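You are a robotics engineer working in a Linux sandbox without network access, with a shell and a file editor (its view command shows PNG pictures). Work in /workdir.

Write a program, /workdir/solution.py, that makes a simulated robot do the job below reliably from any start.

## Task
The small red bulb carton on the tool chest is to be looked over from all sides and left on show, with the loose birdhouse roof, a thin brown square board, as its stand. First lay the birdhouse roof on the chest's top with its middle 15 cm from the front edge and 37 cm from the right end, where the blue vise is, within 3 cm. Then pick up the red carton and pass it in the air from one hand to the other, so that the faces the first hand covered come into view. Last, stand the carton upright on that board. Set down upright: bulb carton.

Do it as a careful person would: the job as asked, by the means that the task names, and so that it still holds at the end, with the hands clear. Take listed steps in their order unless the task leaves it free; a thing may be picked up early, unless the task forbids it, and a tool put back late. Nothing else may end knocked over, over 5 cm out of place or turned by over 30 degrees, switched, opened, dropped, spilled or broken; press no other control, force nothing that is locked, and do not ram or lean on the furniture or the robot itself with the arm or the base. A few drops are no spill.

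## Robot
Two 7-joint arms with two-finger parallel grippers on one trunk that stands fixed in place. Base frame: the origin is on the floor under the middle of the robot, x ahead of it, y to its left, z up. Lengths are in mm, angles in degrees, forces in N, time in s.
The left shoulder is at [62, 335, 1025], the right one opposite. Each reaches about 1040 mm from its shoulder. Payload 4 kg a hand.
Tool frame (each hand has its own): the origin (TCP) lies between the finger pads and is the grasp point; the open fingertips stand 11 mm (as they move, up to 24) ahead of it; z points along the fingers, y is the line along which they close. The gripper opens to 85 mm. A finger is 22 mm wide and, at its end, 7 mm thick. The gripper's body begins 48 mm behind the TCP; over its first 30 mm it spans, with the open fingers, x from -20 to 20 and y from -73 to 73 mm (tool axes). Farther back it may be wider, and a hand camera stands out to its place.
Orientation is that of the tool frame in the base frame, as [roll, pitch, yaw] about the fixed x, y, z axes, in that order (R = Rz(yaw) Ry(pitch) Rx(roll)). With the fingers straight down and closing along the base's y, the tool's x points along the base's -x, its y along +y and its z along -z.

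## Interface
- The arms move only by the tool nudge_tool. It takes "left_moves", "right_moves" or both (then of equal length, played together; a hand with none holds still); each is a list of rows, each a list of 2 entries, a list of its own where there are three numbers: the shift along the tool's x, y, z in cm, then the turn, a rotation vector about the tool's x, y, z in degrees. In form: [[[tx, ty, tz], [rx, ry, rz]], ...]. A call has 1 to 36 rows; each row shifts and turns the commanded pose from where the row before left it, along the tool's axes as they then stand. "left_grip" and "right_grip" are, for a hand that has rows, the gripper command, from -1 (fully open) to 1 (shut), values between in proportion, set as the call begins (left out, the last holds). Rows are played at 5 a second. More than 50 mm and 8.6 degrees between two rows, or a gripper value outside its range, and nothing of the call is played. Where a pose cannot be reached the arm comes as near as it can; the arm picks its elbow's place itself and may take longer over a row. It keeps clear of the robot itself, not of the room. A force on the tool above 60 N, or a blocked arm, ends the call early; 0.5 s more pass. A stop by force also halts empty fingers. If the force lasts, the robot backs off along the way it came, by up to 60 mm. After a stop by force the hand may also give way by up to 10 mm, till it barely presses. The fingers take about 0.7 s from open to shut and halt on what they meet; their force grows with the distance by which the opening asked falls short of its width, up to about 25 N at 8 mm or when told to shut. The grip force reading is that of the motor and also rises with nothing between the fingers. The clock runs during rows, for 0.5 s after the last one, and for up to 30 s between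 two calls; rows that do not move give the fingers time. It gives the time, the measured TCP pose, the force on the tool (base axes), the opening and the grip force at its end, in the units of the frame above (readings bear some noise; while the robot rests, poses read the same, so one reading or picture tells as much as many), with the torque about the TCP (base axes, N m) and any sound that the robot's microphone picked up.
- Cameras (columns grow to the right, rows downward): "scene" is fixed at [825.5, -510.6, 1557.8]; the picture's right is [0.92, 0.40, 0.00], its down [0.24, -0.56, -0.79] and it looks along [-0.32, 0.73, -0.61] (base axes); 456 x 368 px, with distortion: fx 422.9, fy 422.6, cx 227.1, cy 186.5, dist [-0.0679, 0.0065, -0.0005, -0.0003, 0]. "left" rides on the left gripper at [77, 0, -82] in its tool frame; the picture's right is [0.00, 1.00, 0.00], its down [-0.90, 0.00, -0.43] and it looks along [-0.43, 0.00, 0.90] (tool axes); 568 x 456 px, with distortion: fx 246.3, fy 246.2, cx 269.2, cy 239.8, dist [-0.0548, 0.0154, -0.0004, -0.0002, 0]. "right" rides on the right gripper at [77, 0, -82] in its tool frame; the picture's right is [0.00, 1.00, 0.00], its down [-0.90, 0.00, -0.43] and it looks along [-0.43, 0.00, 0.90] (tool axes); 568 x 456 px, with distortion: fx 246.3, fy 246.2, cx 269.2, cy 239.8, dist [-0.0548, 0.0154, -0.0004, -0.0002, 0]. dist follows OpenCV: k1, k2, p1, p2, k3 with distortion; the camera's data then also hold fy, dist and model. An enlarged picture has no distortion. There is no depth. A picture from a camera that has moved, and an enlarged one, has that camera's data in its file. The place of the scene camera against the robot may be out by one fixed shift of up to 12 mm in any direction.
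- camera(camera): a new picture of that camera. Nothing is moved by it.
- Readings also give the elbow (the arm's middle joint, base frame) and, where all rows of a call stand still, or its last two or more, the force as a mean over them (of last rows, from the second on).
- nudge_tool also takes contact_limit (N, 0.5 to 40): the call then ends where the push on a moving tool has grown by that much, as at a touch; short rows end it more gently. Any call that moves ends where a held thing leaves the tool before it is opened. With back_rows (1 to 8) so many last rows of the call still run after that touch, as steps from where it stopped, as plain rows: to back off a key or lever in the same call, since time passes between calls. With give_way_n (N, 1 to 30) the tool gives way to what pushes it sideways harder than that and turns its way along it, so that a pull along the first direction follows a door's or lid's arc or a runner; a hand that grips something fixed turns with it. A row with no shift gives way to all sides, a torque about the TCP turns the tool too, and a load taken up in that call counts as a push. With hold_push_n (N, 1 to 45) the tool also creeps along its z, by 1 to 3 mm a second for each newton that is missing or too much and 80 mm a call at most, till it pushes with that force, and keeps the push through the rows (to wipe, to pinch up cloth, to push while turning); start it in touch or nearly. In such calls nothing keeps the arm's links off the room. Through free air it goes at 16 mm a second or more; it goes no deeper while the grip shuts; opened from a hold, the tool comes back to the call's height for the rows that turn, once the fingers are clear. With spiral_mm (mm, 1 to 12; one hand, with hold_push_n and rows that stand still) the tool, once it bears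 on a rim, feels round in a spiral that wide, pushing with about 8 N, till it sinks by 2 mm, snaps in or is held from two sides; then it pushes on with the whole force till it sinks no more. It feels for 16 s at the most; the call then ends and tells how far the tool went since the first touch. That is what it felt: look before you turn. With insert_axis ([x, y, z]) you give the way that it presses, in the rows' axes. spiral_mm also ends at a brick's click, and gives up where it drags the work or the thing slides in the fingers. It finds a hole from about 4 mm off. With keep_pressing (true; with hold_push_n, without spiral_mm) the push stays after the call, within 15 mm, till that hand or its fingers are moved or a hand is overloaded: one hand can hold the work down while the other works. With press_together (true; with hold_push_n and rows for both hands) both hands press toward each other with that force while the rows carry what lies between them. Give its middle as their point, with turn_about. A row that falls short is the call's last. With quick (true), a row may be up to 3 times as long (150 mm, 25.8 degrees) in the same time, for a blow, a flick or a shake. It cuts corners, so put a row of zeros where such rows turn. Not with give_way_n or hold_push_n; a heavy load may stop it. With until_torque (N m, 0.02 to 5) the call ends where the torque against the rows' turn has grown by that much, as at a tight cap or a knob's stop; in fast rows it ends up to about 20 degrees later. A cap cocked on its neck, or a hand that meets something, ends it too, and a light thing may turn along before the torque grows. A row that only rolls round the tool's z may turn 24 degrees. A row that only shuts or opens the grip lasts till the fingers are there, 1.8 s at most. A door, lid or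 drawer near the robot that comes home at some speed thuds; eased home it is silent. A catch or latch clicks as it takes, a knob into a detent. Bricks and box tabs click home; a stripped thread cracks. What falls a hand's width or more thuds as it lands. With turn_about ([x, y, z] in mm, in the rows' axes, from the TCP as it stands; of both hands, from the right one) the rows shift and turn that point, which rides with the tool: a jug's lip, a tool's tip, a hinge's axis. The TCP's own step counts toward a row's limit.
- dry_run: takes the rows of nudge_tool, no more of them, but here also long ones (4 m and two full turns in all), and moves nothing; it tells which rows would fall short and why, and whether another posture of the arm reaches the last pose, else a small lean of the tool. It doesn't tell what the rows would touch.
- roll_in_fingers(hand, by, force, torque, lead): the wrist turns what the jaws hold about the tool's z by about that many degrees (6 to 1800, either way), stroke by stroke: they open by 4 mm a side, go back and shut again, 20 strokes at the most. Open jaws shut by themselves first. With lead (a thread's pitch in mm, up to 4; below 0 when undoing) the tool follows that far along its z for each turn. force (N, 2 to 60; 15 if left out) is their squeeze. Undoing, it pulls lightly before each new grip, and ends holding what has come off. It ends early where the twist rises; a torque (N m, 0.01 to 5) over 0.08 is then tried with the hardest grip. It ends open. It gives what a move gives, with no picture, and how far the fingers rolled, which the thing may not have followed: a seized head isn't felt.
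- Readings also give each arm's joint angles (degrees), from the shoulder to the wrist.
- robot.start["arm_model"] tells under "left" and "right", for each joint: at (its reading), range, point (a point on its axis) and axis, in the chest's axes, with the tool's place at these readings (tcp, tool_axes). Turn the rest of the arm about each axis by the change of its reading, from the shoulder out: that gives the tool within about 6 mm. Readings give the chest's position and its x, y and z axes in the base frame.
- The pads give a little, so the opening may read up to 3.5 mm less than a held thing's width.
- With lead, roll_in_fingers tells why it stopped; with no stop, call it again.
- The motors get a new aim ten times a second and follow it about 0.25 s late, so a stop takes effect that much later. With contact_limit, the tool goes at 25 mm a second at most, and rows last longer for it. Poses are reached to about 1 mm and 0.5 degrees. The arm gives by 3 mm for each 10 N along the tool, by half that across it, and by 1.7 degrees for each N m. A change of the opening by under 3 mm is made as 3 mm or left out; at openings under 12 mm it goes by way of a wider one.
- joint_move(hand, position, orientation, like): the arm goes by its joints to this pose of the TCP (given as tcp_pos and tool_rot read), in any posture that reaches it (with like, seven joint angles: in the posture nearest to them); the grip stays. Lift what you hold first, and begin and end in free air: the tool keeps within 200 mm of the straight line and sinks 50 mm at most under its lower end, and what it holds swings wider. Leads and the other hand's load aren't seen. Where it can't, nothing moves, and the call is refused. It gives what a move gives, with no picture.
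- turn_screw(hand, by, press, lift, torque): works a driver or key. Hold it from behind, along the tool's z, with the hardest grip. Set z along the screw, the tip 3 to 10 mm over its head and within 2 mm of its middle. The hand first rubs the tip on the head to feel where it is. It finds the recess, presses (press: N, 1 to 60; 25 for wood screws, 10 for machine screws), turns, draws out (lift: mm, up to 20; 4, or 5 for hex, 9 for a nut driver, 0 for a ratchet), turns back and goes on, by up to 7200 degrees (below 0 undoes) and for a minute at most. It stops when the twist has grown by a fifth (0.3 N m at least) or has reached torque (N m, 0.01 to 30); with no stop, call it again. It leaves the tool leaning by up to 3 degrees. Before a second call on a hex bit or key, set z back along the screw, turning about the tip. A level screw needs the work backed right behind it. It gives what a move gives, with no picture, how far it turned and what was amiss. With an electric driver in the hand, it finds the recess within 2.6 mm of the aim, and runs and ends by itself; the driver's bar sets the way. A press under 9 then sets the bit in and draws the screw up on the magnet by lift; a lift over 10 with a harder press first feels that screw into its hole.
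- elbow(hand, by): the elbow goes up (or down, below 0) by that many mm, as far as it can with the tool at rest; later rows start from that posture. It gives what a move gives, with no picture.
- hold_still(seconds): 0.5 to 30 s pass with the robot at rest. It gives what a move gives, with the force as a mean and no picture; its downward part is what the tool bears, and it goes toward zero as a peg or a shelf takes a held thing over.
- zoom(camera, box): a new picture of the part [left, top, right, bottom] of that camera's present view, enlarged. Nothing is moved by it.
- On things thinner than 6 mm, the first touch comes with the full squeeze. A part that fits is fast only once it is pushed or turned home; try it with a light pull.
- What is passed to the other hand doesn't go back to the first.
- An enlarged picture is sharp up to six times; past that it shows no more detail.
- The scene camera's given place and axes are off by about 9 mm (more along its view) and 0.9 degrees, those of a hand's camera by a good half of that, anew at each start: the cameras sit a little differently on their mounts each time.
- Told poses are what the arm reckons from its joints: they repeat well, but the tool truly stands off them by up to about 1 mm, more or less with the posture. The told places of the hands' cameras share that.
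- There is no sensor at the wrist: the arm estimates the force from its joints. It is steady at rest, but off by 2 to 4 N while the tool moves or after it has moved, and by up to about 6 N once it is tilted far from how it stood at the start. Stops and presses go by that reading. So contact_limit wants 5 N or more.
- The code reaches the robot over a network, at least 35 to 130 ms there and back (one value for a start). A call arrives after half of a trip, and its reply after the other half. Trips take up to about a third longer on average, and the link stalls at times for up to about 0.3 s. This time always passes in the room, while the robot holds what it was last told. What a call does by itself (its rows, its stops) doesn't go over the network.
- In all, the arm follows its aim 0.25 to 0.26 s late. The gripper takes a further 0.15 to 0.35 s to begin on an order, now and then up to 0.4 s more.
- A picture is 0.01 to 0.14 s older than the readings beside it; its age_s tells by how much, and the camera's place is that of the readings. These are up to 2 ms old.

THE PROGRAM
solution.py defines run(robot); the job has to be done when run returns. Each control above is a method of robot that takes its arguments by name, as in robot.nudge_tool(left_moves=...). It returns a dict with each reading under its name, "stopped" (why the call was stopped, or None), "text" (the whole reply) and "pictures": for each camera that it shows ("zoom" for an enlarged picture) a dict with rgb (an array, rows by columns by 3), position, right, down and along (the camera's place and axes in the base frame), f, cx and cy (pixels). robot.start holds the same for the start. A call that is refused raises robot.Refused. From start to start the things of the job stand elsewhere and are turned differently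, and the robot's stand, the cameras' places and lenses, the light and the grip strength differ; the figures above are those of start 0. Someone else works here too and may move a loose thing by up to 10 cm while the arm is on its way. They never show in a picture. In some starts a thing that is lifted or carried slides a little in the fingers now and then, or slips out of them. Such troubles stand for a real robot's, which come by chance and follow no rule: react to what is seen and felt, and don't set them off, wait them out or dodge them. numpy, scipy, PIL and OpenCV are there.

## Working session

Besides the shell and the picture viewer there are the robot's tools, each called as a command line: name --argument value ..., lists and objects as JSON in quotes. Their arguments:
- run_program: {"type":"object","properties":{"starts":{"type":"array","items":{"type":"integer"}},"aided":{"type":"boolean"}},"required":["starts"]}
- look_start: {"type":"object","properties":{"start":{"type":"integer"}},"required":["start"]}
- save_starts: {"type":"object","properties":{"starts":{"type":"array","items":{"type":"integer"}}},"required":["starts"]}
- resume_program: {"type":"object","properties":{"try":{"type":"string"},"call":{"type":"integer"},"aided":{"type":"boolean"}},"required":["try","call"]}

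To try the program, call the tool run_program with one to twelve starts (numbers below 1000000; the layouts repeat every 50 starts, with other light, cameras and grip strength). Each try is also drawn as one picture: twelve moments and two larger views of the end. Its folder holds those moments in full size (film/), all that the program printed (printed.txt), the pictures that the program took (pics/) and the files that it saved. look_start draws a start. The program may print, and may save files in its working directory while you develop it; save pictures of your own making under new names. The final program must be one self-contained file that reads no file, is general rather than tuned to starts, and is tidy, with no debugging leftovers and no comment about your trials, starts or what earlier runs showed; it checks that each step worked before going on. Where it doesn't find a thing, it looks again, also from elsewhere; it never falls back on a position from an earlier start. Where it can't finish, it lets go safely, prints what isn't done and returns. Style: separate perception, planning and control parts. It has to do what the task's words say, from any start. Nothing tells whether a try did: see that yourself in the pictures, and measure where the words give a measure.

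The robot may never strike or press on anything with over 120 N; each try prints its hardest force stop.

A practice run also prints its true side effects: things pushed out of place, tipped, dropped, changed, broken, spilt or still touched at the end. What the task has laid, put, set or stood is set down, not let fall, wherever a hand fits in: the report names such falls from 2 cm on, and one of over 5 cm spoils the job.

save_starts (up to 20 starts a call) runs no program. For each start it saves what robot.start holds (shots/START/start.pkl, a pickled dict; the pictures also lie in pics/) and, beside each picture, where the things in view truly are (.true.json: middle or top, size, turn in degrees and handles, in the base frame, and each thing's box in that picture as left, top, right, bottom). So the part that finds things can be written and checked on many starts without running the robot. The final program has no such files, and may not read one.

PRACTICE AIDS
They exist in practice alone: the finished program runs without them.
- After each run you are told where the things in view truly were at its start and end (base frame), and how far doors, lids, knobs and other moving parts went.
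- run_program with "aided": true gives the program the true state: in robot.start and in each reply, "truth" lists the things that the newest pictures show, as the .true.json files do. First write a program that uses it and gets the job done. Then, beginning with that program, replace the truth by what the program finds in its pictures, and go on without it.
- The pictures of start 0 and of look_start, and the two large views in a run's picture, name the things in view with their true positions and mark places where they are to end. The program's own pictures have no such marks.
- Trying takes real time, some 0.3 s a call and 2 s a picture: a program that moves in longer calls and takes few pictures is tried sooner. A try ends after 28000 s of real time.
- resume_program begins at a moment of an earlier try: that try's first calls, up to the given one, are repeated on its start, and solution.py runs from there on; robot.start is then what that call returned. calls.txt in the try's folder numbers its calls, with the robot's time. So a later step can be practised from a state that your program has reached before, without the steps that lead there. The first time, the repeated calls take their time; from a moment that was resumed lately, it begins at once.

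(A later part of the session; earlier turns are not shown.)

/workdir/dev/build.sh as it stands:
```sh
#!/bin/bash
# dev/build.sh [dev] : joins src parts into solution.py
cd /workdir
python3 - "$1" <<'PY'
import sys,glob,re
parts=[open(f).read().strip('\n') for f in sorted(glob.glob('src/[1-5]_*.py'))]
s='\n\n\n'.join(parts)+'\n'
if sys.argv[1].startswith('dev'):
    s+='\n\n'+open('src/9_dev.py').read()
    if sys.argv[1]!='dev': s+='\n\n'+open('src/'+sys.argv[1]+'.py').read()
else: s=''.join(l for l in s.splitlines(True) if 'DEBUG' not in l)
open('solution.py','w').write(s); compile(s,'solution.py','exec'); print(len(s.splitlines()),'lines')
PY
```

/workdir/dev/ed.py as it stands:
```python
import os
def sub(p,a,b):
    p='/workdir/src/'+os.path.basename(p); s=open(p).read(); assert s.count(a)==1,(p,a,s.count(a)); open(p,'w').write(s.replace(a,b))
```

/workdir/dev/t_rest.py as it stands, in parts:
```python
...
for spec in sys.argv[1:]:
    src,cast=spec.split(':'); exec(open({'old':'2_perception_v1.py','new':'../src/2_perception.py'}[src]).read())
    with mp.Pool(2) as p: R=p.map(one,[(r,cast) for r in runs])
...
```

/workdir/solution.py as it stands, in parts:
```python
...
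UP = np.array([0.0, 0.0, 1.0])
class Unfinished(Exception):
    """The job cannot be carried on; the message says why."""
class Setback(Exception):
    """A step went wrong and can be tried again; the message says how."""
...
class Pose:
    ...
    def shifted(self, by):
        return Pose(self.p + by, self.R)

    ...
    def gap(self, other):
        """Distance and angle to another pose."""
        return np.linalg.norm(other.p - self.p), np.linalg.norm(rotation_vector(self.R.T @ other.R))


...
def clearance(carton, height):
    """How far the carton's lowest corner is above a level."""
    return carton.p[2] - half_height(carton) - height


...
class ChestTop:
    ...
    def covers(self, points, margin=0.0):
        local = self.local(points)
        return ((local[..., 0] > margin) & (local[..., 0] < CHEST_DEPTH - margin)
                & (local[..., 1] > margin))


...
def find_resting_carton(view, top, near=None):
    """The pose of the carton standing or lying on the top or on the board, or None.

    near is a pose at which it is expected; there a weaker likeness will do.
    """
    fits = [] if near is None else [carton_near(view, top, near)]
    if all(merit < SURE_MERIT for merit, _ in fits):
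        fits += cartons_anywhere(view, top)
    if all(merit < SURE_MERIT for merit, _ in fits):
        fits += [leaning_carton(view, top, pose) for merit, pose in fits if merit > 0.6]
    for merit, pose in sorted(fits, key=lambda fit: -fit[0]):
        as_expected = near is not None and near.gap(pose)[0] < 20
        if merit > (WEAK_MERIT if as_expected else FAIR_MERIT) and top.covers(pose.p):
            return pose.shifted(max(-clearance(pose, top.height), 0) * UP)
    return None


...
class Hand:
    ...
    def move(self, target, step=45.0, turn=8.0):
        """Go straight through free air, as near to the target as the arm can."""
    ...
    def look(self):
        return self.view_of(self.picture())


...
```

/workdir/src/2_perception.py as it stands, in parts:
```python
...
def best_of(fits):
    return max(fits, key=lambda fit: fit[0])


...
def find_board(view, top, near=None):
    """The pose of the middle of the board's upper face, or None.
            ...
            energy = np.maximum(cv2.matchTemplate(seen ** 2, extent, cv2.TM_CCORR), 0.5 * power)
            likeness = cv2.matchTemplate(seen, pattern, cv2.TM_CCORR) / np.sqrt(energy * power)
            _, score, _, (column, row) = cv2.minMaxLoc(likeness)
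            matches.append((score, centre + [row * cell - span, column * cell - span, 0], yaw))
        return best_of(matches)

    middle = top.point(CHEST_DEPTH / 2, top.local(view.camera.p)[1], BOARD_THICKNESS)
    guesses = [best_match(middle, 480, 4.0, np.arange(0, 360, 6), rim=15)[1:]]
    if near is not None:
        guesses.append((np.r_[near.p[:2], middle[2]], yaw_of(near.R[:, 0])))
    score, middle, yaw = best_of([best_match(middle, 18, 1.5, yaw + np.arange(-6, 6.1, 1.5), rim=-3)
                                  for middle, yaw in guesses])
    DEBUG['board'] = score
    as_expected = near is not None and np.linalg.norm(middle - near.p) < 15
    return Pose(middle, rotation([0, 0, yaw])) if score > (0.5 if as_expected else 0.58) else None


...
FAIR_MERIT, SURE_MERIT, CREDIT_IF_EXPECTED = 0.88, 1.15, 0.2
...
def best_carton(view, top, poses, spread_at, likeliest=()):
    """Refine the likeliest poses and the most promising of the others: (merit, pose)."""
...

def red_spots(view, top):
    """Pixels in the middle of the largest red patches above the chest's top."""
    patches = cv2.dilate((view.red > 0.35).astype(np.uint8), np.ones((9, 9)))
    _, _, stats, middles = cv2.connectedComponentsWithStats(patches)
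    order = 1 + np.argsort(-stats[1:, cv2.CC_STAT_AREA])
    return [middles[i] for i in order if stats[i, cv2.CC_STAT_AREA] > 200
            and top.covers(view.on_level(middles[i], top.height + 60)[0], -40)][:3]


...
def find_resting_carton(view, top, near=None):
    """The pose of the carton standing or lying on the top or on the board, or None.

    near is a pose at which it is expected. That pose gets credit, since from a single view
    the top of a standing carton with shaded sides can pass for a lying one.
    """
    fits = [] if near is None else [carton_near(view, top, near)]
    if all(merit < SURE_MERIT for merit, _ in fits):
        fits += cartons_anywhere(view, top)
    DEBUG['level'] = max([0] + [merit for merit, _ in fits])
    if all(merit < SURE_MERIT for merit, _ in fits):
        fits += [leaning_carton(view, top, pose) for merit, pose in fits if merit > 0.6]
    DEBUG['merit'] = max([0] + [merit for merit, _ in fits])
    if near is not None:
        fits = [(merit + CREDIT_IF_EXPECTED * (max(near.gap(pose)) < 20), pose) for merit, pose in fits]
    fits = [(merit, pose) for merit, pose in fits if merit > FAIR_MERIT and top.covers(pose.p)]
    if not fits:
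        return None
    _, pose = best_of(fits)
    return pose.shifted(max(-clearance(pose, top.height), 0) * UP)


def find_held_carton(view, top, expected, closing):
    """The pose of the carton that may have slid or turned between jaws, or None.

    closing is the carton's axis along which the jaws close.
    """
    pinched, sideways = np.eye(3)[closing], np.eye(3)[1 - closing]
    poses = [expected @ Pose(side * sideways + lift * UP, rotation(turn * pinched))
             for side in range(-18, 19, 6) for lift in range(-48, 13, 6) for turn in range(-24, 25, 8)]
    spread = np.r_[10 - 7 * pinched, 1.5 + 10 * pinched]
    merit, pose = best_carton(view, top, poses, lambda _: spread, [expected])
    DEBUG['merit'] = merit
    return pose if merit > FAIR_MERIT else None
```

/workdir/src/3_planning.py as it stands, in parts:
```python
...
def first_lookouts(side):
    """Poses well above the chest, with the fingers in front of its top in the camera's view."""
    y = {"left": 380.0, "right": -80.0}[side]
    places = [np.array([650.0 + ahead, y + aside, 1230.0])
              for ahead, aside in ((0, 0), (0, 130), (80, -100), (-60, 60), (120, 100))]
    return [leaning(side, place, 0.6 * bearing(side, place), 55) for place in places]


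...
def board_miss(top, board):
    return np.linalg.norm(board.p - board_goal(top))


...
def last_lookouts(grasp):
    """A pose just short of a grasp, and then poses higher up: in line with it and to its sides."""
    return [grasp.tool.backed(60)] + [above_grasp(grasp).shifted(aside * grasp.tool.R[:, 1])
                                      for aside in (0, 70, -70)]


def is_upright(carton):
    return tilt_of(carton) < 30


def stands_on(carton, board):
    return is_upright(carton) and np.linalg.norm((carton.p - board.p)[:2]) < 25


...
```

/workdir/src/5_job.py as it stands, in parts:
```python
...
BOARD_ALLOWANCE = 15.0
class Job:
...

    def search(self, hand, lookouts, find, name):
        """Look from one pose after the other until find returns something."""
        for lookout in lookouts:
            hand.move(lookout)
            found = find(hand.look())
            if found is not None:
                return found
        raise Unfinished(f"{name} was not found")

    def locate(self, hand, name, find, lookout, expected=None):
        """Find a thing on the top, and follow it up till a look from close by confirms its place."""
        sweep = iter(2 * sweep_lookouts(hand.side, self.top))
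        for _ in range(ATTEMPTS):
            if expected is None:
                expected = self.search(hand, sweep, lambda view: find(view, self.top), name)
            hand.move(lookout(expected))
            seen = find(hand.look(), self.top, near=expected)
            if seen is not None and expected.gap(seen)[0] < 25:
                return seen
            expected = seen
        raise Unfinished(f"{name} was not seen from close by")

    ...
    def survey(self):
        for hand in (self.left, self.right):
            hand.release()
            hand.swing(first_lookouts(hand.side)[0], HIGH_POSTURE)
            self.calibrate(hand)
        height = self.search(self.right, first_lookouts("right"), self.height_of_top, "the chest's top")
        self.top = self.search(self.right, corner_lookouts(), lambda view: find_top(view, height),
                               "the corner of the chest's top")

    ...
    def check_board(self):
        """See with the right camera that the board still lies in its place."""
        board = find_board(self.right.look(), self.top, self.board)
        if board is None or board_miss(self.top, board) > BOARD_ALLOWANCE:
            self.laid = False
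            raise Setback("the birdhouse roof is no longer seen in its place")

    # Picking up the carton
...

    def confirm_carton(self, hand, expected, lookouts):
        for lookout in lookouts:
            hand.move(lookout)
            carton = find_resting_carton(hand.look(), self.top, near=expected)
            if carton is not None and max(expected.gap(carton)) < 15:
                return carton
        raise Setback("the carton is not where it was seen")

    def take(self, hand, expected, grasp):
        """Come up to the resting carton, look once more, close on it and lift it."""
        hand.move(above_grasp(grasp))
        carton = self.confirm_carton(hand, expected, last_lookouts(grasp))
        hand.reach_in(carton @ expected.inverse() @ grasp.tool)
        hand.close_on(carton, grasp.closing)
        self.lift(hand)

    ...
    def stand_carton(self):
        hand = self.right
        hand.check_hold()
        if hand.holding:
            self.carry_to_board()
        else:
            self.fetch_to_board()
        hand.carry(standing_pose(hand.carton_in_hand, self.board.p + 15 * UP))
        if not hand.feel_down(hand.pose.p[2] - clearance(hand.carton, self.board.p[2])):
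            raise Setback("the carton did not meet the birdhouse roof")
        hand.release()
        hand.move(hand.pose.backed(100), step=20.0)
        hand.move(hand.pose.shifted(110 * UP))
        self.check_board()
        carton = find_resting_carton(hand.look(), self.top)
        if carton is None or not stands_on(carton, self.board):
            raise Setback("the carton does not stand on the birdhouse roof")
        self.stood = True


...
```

View /workdir/pics/t.png

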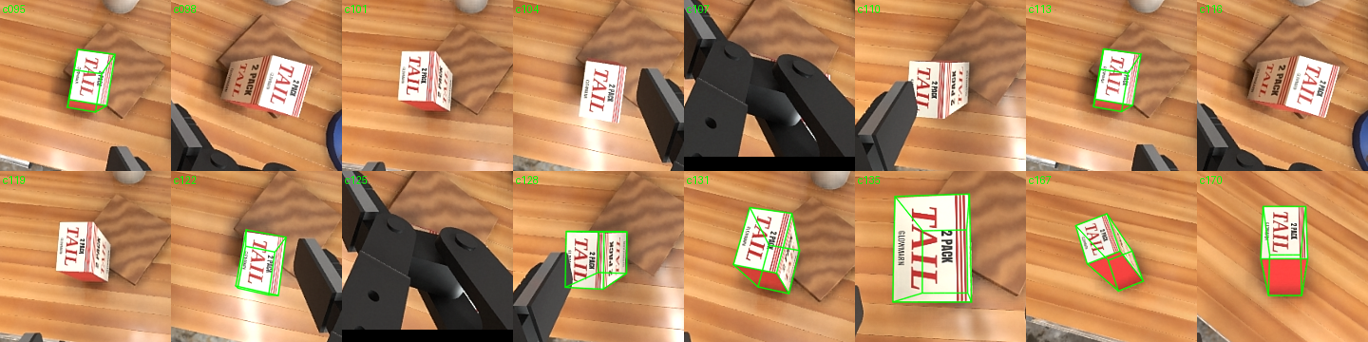

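```bash
cd /workdir/dev && python3 - <<'E'
from ed import sub
P='2_perception.py'
sub(P,'''def red_spots(view, top):''','''def credited(fit, expected):
    """A fit counts for more if it agrees with what is known already.

    In a single view, the top of a standing carton with shaded sides can pass for a lying carton.
    """
    merit, pose = fit
    agrees = expected is not None and max(expected.gap(pose)) < 20
    return merit + CREDIT_IF_EXPECTED * agrees, pose


def red_spots(view, top):''')
sub(P,"""    near is a pose at which it is expected. That pose gets credit, since from a single view
    the top of a standing carton with shaded sides can pass for a lying one.
""","""    near is a pose at which it is expected; there a weaker likeness will do.
""")
sub(P,"""    if near is not None:
        fits = [(merit + CREDIT_IF_EXPECTED * (max(near.gap(pose)) < 20), pose) for merit, pose in fits]
    fits = [(merit, pose) for merit, pose in fits if merit > FAIR_MERIT and top.covers(pose.p)]
    if not fits:
        return None
    _, pose = best_of(fits)
    return pose.shifted(max(-clearance(pose, top.height), 0) * UP)
""","""    merit, pose = best_of([(0.0, None)] + [credited(fit, near) for fit in fits if top.covers(fit[1].p)])
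    return pose.shifted(max(-clearance(pose, top.height), 0) * UP) if merit > FAIR_MERIT else None
""")
sub(P,"    merit, pose = best_carton(view, top, poses, lambda _: spread, [expected])\n","    merit, pose = credited(best_carton(view, top, poses, lambda _: spread, [expected]), expected)\n")
sub('3_planning.py','''def is_upright(carton):''','''def nearby_lookouts(pose):
    """The right hand's pose, and then poses above it and to its left, away from the vise."""
    return [pose.shifted([0, left, up]) for left, up in ((0, 0), (0, 70), (70, 40))]


def is_upright(carton):''')
J='5_job.py'
sub(J,'''    def search(self, hand, lookouts, find, name):
        """Look from one pose after the other until find returns something."""
        for lookout in lookouts:
            hand.move(lookout)
            found = find(hand.look())
            if found is not None:
                return found
        raise Unfinished(f"{name} was not found")
''','''    def search(self, hand, lookouts, find, failure, accept=lambda found: True):
        """Look from one pose after the other until find returns something that is accepted."""
        for lookout in lookouts:
            hand.move(lookout)
            found = find(hand.look())
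            if found is not None and accept(found):
                return found
        raise failure
''')
sub(J,'''                expected = self.search(hand, sweep, lambda view: find(view, self.top), name)
''','''                expected = self.search(hand, sweep, lambda view: find(view, self.top),
                                       Unfinished(f"{name} was not found"))
''')
sub(J,'''        height = self.search(self.right, first_lookouts("right"), self.height_of_top, "the chest's top")
''','''        height = self.search(self.right, first_lookouts("right"), self.height_of_top,
                             Unfinished("the chest's top was not found"))
''')
sub(J,'''                               "the corner of the chest's top")''','''                               Unfinished("the corner of the chest's top was not found"))''')
sub(J,'''        """See with the right camera that the board still lies in its place."""
        board = find_board(self.right.look(), self.top, self.board)
        if board is None or board_miss(self.top, board) > BOARD_ALLOWANCE:
            self.laid = False
            raise Setback("the birdhouse roof is no longer seen in its place")
''','''        """The board counts as laid only while the right camera still finds it in its place."""
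        self.laid = False
        self.search(self.right, nearby_lookouts(self.right.pose),
                    lambda view: find_board(view, self.top, near=self.board),
                    Setback("the birdhouse roof is no longer seen in its place"),
                    accept=lambda board: board_miss(self.top, board) < BOARD_ALLOWANCE)
        self.laid = True
''')
sub(J,'''    def confirm_carton(self, hand, expected, lookouts):
        for lookout in lookouts:
            hand.move(lookout)
            carton = find_resting_carton(hand.look(), self.top, near=expected)
            if carton is not None and max(expected.gap(carton)) < 15:
                return carton
        raise Setback("the carton is not where it was seen")

''','')
sub(J,'''        carton = self.confirm_carton(hand, expected, last_lookouts(grasp))
''','''        carton = self.search(hand, last_lookouts(grasp),
                             lambda view: find_resting_carton(view, self.top, near=expected),
                             Setback("the carton is not where it was seen"),
                             accept=lambda seen: max(expected.gap(seen)) < 15)
''')
sub(J,'''        carton = find_resting_carton(hand.look(), self.top)
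        if carton is None or not stands_on(carton, self.board):
            raise Setback("the carton does not stand on the birdhouse roof")
''','''        self.search(hand, nearby_lookouts(hand.pose), lambda view: find_resting_carton(view, self.top),
                    Setback("the carton does not stand on the birdhouse roof"),
                    accept=lambda carton: stands_on(carton, self.board))
''')
E
cd .. && dev/build.sh && awk 'length>104' solution.py; grep -c DEBUG solution.py; grep -n WEAK_ solution.py; cat src/9_dev.py | head -70
```

```text
1392 lines
0
# ---- dev only ----
import time as _time, pickle as _pickle, traceback as _tb
DEBUG = {}
np.set_printoptions(precision=1, suppress=True, linewidth=200)
_log = open('log.txt', 'w')
_S = {'truth': {}, 'n': 0, 't': 0}
def LOG(*a):
    print(f"[{_S['n']:3d} {_S['t']:6.1f}]", *a, file=_log, flush=True)
class _Proxy:
    def __init__(s, r):
        s._r = r; s.start = r.start; s.Refused = r.Refused; s._note(r.start)
    def _note(s, rep):
        for t in rep.get('truth', []) or []:
            old = _S['truth'].get(t['name'])
            _S['truth'][t['name']] = t
            if t['name'] in ('bulb box', 'birdhouse roof') and (old is None or old['centre'] != t['centre'] or old['tilt'] != t['tilt']):
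                LOG('   TRUTH', t['name'], t['centre'], t['yaw'], t['tilt'])
            elif old is not None and t['name'].startswith('bench') and old['centre'] != t['centre']: LOG('   OTHER-MOVED', t['name'], t['centre'])
    def __getattr__(s, name):
        def call(**k):
            _S['n'] += 1
            try: rep = getattr(s._r, name)(**k)
            except s.Refused as e:
                LOG(name, 'REFUSED', e); raise
            _S['t'] = rep.get('t', _S['t'])
            h = k.get('hand') or ('left' if 'left_moves' in k else 'right' if 'right_moves' in k else None)
            if h:
                o = {a: (round(b, 2) if isinstance(b, float) else b) for a, b in k.items() if a in ('contact_limit', 'hold_push_n', h + '_grip')}
                R = Rotation.from_euler('xyz', rep[h + '_tool_rot'], degrees=True).as_matrix()
                LOG(name[:5], h[0], len(k.get(h + '_moves', [])), o or '', np.array(rep[h + '_tcp_pos']), 'yaw %.0f lean %.0f' % (yaw_of(R[:, 1]) + 90, np.degrees(np.arccos(-R[2, 2]))),
                    'op', rep[h + '_opening'], rep[h + '_grasp_force'], 'F', np.array(rep[h + '_wrist_force']), 'j', np.round(rep[h + '_joint angles']).astype(int),
                    ('STOP ' + rep['stopped'][:75]) if rep['stopped'] else '', 'OUT-OF-REACH' if 'out of reach' in rep['text'] else '', 'THUD' if 'thud' in rep['text'] else '')
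            s._note(rep)
            return rep
        return call
def _err(res, name):
    t = _S['truth'].get(name)
    if t is None or res is None: return ''
    c = np.array(t['centre'], float) + ([0, 0, 6] if name == 'birdhouse roof' else 0)
    return f"err {res.p - c} yaw {wrapped(yaw_of(res.R[:, 0]) - t['yaw'], 90):.1f} tilt {tilt_of(res):.1f}/{t['tilt']}" + (f" top-> {yaw_of(res.R[:, 2]):.0f} h {2 * half_height(res):.0f}" if tilt_of(res) > 45 else '')
def _wrap(name, show):
    f = globals()[name]
    def g(*a, **k):
        t0 = _time.process_time(); DEBUG.clear(); res = f(*a, **k)
        _pickle.dump((name, [({'pic': x._pic, 'p': x.camera.p, 'R': x.camera.R} if isinstance(x, View) else {'pose': (x.p, x.R)} if isinstance(x, Pose) else {'top': (x.corner, x.yaw)} if isinstance(x, ChestTop) else x) for x in list(a) + list(k.values())], dict(_S['truth'])), open(f"c{_S['n']:03d}_{name}.pkl", 'wb'))
        LOG('  >', name, 'None' if res is None else show(res), {a: round(float(b), 2) for a, b in DEBUG.items() if a != 'fits'}, '%.1fs' % (_time.process_time() - t0))
        return res
    globals()[name] = g
_vi = View.__init__
def _vinit(s, picture, camera):
    s._pic = picture; _vi(s, picture, camera)
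View.__init__ = _vinit
def _toperr(top):
    v = _S['truth'].get('bench vise jaw')
    return f"{top.corner} yaw {top.yaw:.2f} goal {board_goal(top)}" + (f" vs mark {board_goal(top)[:2] - np.array(v['centre'][:2]) - [73, 250]}" if v else '')
_wrap('find_mount', lambda m: f"{m.p - CAMERA_PLACE}")
_wrap('find_top_height', lambda h: round(h, 1))
_wrap('find_top', _toperr)
_wrap('find_board', lambda b: f"{b.p} {_err(b, 'birdhouse roof')}")
_wrap('find_resting_carton', lambda b: f"{b.p} {_err(b, 'bulb box')}")
_wrap('find_held_carton', lambda b: f"{b.p} {_err(b, 'bulb box')}")
_print = print
def print(*a, **k):
    if 'file' not in k: LOG('PRINT', *a)
    _print(*a, **k)
_run = run
def run(robot):
    try: _run(_Proxy(robot))
    except Exception:
        LOG(_tb.format_exc()); raise
```

run_program --starts '[11910]'

```text
start 11910: the program ran to its end; ended at 131 s after 91 calls; force stops 0; side effects: none; picture: runs/034_start11910/film.png
truly, at the start (base frame, mm): birdhouse roof middle [752.0, 118.0, 935.0], turned 2.0 degrees; tool chest top top [805.0, 530.0, 930.0], turned -90.0 degrees; bulb box middle [856.0, 397.0, 985.0], turned 52.0 degrees; bench vise screw middle [540.0, -305.0, 1003.0], turned to 3780.0 degrees (shut 0.0, open 7200.0); tool chest key middle [582.0, 400.0, 879.0], turned to -0.0 degrees (shut 0.0, open 90.0); bench vise jaw middle [647.0, -330.0, 1009.0], slid to 42.0 (shut 0.0, open 80.0)
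truly, at the end (base frame, mm): birdhouse roof middle [719.0, -84.0, 935.0], turned 2.0 degrees; tool chest top top [805.0, 530.0, 930.0], turned -90.0 degrees; bulb box middle [720.0, -86.0, 996.0], turned 0.0 degrees; bench vise screw middle [540.0, -305.0, 1003.0], turned to 3780.0 degrees (shut 0.0, open 7200.0); bench vise jaw middle [647.0, -330.0, 1009.0], slid to 42.0 (shut 0.0, open 80.0); marker middle [886.0, -132.0, 1000.0], turned -8.0 degrees; pencil middle [886.0, -108.0, 1000.0], turned -15.0 degrees; marker middle [910.0, -108.0, 1000.0], turned -23.0 degrees; pen cup middle [898.0, -120.0, 980.0], turned 0.0 degrees; marker middle [910.0, -132.0, 1000.0], turned -59.0 degrees; yard tool battery middle [938.0, -345.0, 1074.0], turned 0.0 degrees; big battery charger middle [938.0, -345.0, 975.0], turned 0.0 degrees
truly, parts that move: bench vise screw turns from 0 (shut) to 7200 (open) degrees: 3780 at the start, 3780 to 3780 on the way, 3780 at the end; tool chest key turns from 0 (shut) to 90 (open) degrees: -0 at the start, -0 to -0 on the way, -0 at the end; bench vise jaw slides from 0 (shut) to 80 (open) mm: 42 at the start, 42 to 42 on the way, 42 at the end; top wide chest drawer slides from 0 (shut) to 340 (open) mm: 0 at the start, 0 to 0 on the way, 0 at the end; fourth wide chest drawer slides from 0 (shut) to 340 (open) mm: 0 at the start, 0 to 0 on the way, 0 at the end; power station switch turns from 0 (shut) to 50 (open) degrees: 50 at the start, 50 to 50 on the way, 50 at the end
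Done: the carton stands on the birdhouse roof.
```

```bash
cd /workdir && dev/build.sh devhook
```

```text
1501 lines
```

run_program --starts '[13,18,15]' --aided true

```text
start 13: the program ran to its end; ended at 190 s after 140 calls; force stops 0; side effects: none; picture: runs/035_start13/film.png
truly, at the start (base frame, mm): birdhouse roof middle [651.0, -63.0, 935.0], turned -61.0 degrees; tool chest top top [805.0, 530.0, 930.0], turned -90.0 degrees; bulb box middle [762.0, 395.0, 985.0], turned 172.0 degrees; bench vise screw middle [540.0, -305.0, 1003.0], turned to 3780.0 degrees (shut 0.0, open 7200.0); bench vise jaw middle [647.0, -330.0, 1009.0], slid to 42.0 (shut 0.0, open 80.0)
truly, at the end (base frame, mm): birdhouse roof middle [722.0, -86.0, 935.0], turned -60.0 degrees; tool chest top top [805.0, 530.0, 930.0], turned -90.0 degrees; bulb box middle [721.0, -86.0, 996.0], turned 90.0 degrees; bench vise screw middle [540.0, -305.0, 1003.0], turned to 3780.0 degrees (shut 0.0, open 7200.0); bench vise jaw middle [647.0, -330.0, 1009.0], slid to 42.0 (shut 0.0, open 80.0); pencil middle [973.0, -194.0, 1000.0], turned -34.0 degrees; marker middle [973.0, -218.0, 1000.0], turned -36.0 degrees; marker middle [997.0, -194.0, 1000.0], turned -37.0 degrees; pen cup middle [985.0, -206.0, 980.0], turned 0.0 degrees; yard tool battery middle [938.0, -345.0, 1074.0], turned 0.0 degrees; marker middle [997.0, -218.0, 1000.0], turned -37.0 degrees; big battery charger middle [938.0, -345.0, 975.0], turned 0.0 degrees
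truly, parts that move: bench vise screw turns from 0 (shut) to 7200 (open) degrees: 3780 at the start, 3780 to 3780 on the way, 3780 at the end; bench vise jaw slides from 0 (shut) to 80 (open) mm: 42 at the start, 42 to 42 on the way, 42 at the end; tool chest key turns from 0 (shut) to 90 (open) degrees: -0 at the start, -0 to -0 on the way, -0 at the end; top wide chest drawer slides from 0 (shut) to 340 (open) mm: 0 at the start, 0 to 0 on the way, 0 at the end; fourth wide chest drawer slides from 0 (shut) to 340 (open) mm: 0 at the start, 0 to 0 on the way, 0 at the end; third wide chest drawer slides from 0 (shut) to 340 (open) mm: 0 at the start, 0 to 0 on the way, 0 at the end; power station switch turns from 0 (shut) to 50 (open) degrees: 50 at the start, 50 to 50 on the way, 50 at the end
Setback: the birdhouse roof is no longer seen in its place.
Done: the carton stands on the birdhouse roof.

start 18: the program ran to its end; ended at 250 s after 171 calls; force stops 0; side effects: none; picture: runs/035_start18/film.png
truly, at the start (base frame, mm): birdhouse roof middle [794.0, -84.0, 935.0], turned 154.0 degrees; tool chest top top [805.0, 480.0, 930.0], turned -90.0 degrees; bulb box middle [725.0, 200.0, 985.0], turned -146.0 degrees; bench vise screw middle [540.0, -355.0, 1003.0], turned to 3780.0 degrees (shut 0.0, open 7200.0); bench vise jaw middle [647.0, -380.0, 1009.0], slid to 42.0 (shut 0.0, open 80.0)
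truly, at the end (base frame, mm): birdhouse roof middle [724.0, -140.0, 935.0], turned 153.0 degrees; tool chest top top [805.0, 480.0, 930.0], turned -90.0 degrees; bulb box middle [726.0, -139.0, 996.0], turned -180.0 degrees; bench vise jaw middle [647.0, -380.0, 1009.0], slid to 42.0 (shut 0.0, open 80.0); bench vise screw middle [540.0, -355.0, 1003.0], turned to 3780.0 degrees (shut 0.0, open 7200.0); marker middle [932.0, -182.0, 1000.0], turned -12.0 degrees; pencil middle [932.0, -158.0, 1000.0], turned -44.0 degrees; marker middle [956.0, -158.0, 1000.0], turned -24.0 degrees; marker middle [956.0, -182.0, 1000.0], turned -28.0 degrees; pen cup middle [944.0, -170.0, 980.0], turned 0.0 degrees; yard tool battery middle [938.0, -395.0, 1074.0], turned 0.0 degrees
truly, parts that move: bench vise screw turns from 0 (shut) to 7200 (open) degrees: 3780 at the start, 3780 to 3780 on the way, 3780 at the end; bench vise jaw slides from 0 (shut) to 80 (open) mm: 42 at the start, 42 to 42 on the way, 42 at the end; tool chest key turns from 0 (shut) to 90 (open) degrees: -0 at the start, -0 to -0 on the way, -0 at the end; top wide chest drawer slides from 0 (shut) to 340 (open) mm: 0 at the start, 0 to 0 on the way, 0 at the end; power station switch turns from 0 (shut) to 50 (open) degrees: 50 at the start, 50 to 50 on the way, 50 at the end
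Setback: the birdhouse roof is no longer seen in its place.
Done: the carton stands on the birdhouse roof.

start 15: the program ran to its end; ended at 136 s after 96 calls; force stops 0; side effects: none; picture: runs/035_start15/film.png
truly, at the start (base frame, mm): birdhouse roof middle [741.0, 179.0, 935.0], turned 21.0 degrees; tool chest top top [755.0, 530.0, 930.0], turned -90.0 degrees; bulb box middle [792.0, 470.0, 985.0], turned 166.0 degrees; bench vise screw middle [490.0, -305.0, 1003.0], turned to 3780.0 degrees (shut 0.0, open 7200.0); bench vise jaw middle [597.0, -330.0, 1009.0], slid to 42.0 (shut 0.0, open 80.0)
truly, at the end (base frame, mm): birdhouse roof middle [672.0, -81.0, 935.0], turned 21.0 degrees; tool chest top top [755.0, 530.0, 930.0], turned -90.0 degrees; bulb box middle [675.0, -83.0, 996.0], turned 90.0 degrees; bench vise screw middle [490.0, -305.0, 1003.0], turned to 3780.0 degrees (shut 0.0, open 7200.0); bench vise jaw middle [597.0, -330.0, 1009.0], slid to 42.0 (shut 0.0, open 80.0); marker middle [923.0, -37.0, 1000.0], turned -42.0 degrees; pencil middle [923.0, -13.0, 1000.0], turned -40.0 degrees; marker middle [947.0, -37.0, 1000.0], turned -37.0 degrees; pen cup middle [935.0, -25.0, 980.0], turned 0.0 degrees; marker middle [947.0, -13.0, 1000.0], turned -43.0 degrees; yard tool battery middle [888.0, -345.0, 1074.0], turned 0.0 degrees
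truly, parts that move: bench vise screw turns from 0 (shut) to 7200 (open) degrees: 3780 at the start, 3780 to 3780 on the way, 3780 at the end; bench vise jaw slides from 0 (shut) to 80 (open) mm: 42 at the start, 42 to 42 on the way, 42 at the end; tool chest key turns from 0 (shut) to 90 (open) degrees: -0 at the start, -0 to -0 on the way, -0 at the end; top wide chest drawer slides from 0 (shut) to 340 (open) mm: 0 at the start, 0 to 0 on the way, 0 at the end; fourth wide chest drawer slides from 0 (shut) to 340 (open) mm: 0 at the start, 0 to 0 on the way, 0 at the end; power station switch turns from 0 (shut) to 50 (open) degrees: 50 at the start, 50 to 50 on the way, 50 at the end; third wide chest drawer slides from 0 (shut) to 340 (open) mm: 0 at the start, 0 to 0 on the way, 0 at the end
Done: the carton stands on the birdhouse roof.
```

```bash
cd /workdir && dev/build.sh && md5sum solution.py
```

```text
1392 lines
69f54952f0f5ab6c08207c4b2897d7b3  solution.py
```

```bash
cd /workdir && md5sum solution.py runs/034_start11910/solution.py && grep -cE "DEBUG|truth|HOOKS" solution.py; ls runs | tail -4
```

```text
69f54952f0f5ab6c08207c4b2897d7b3  solution.py
69f54952f0f5ab6c08207c4b2897d7b3  runs/034_start11910/solution.py
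0
034_start11910
035_start13
035_start15
035_start18
```

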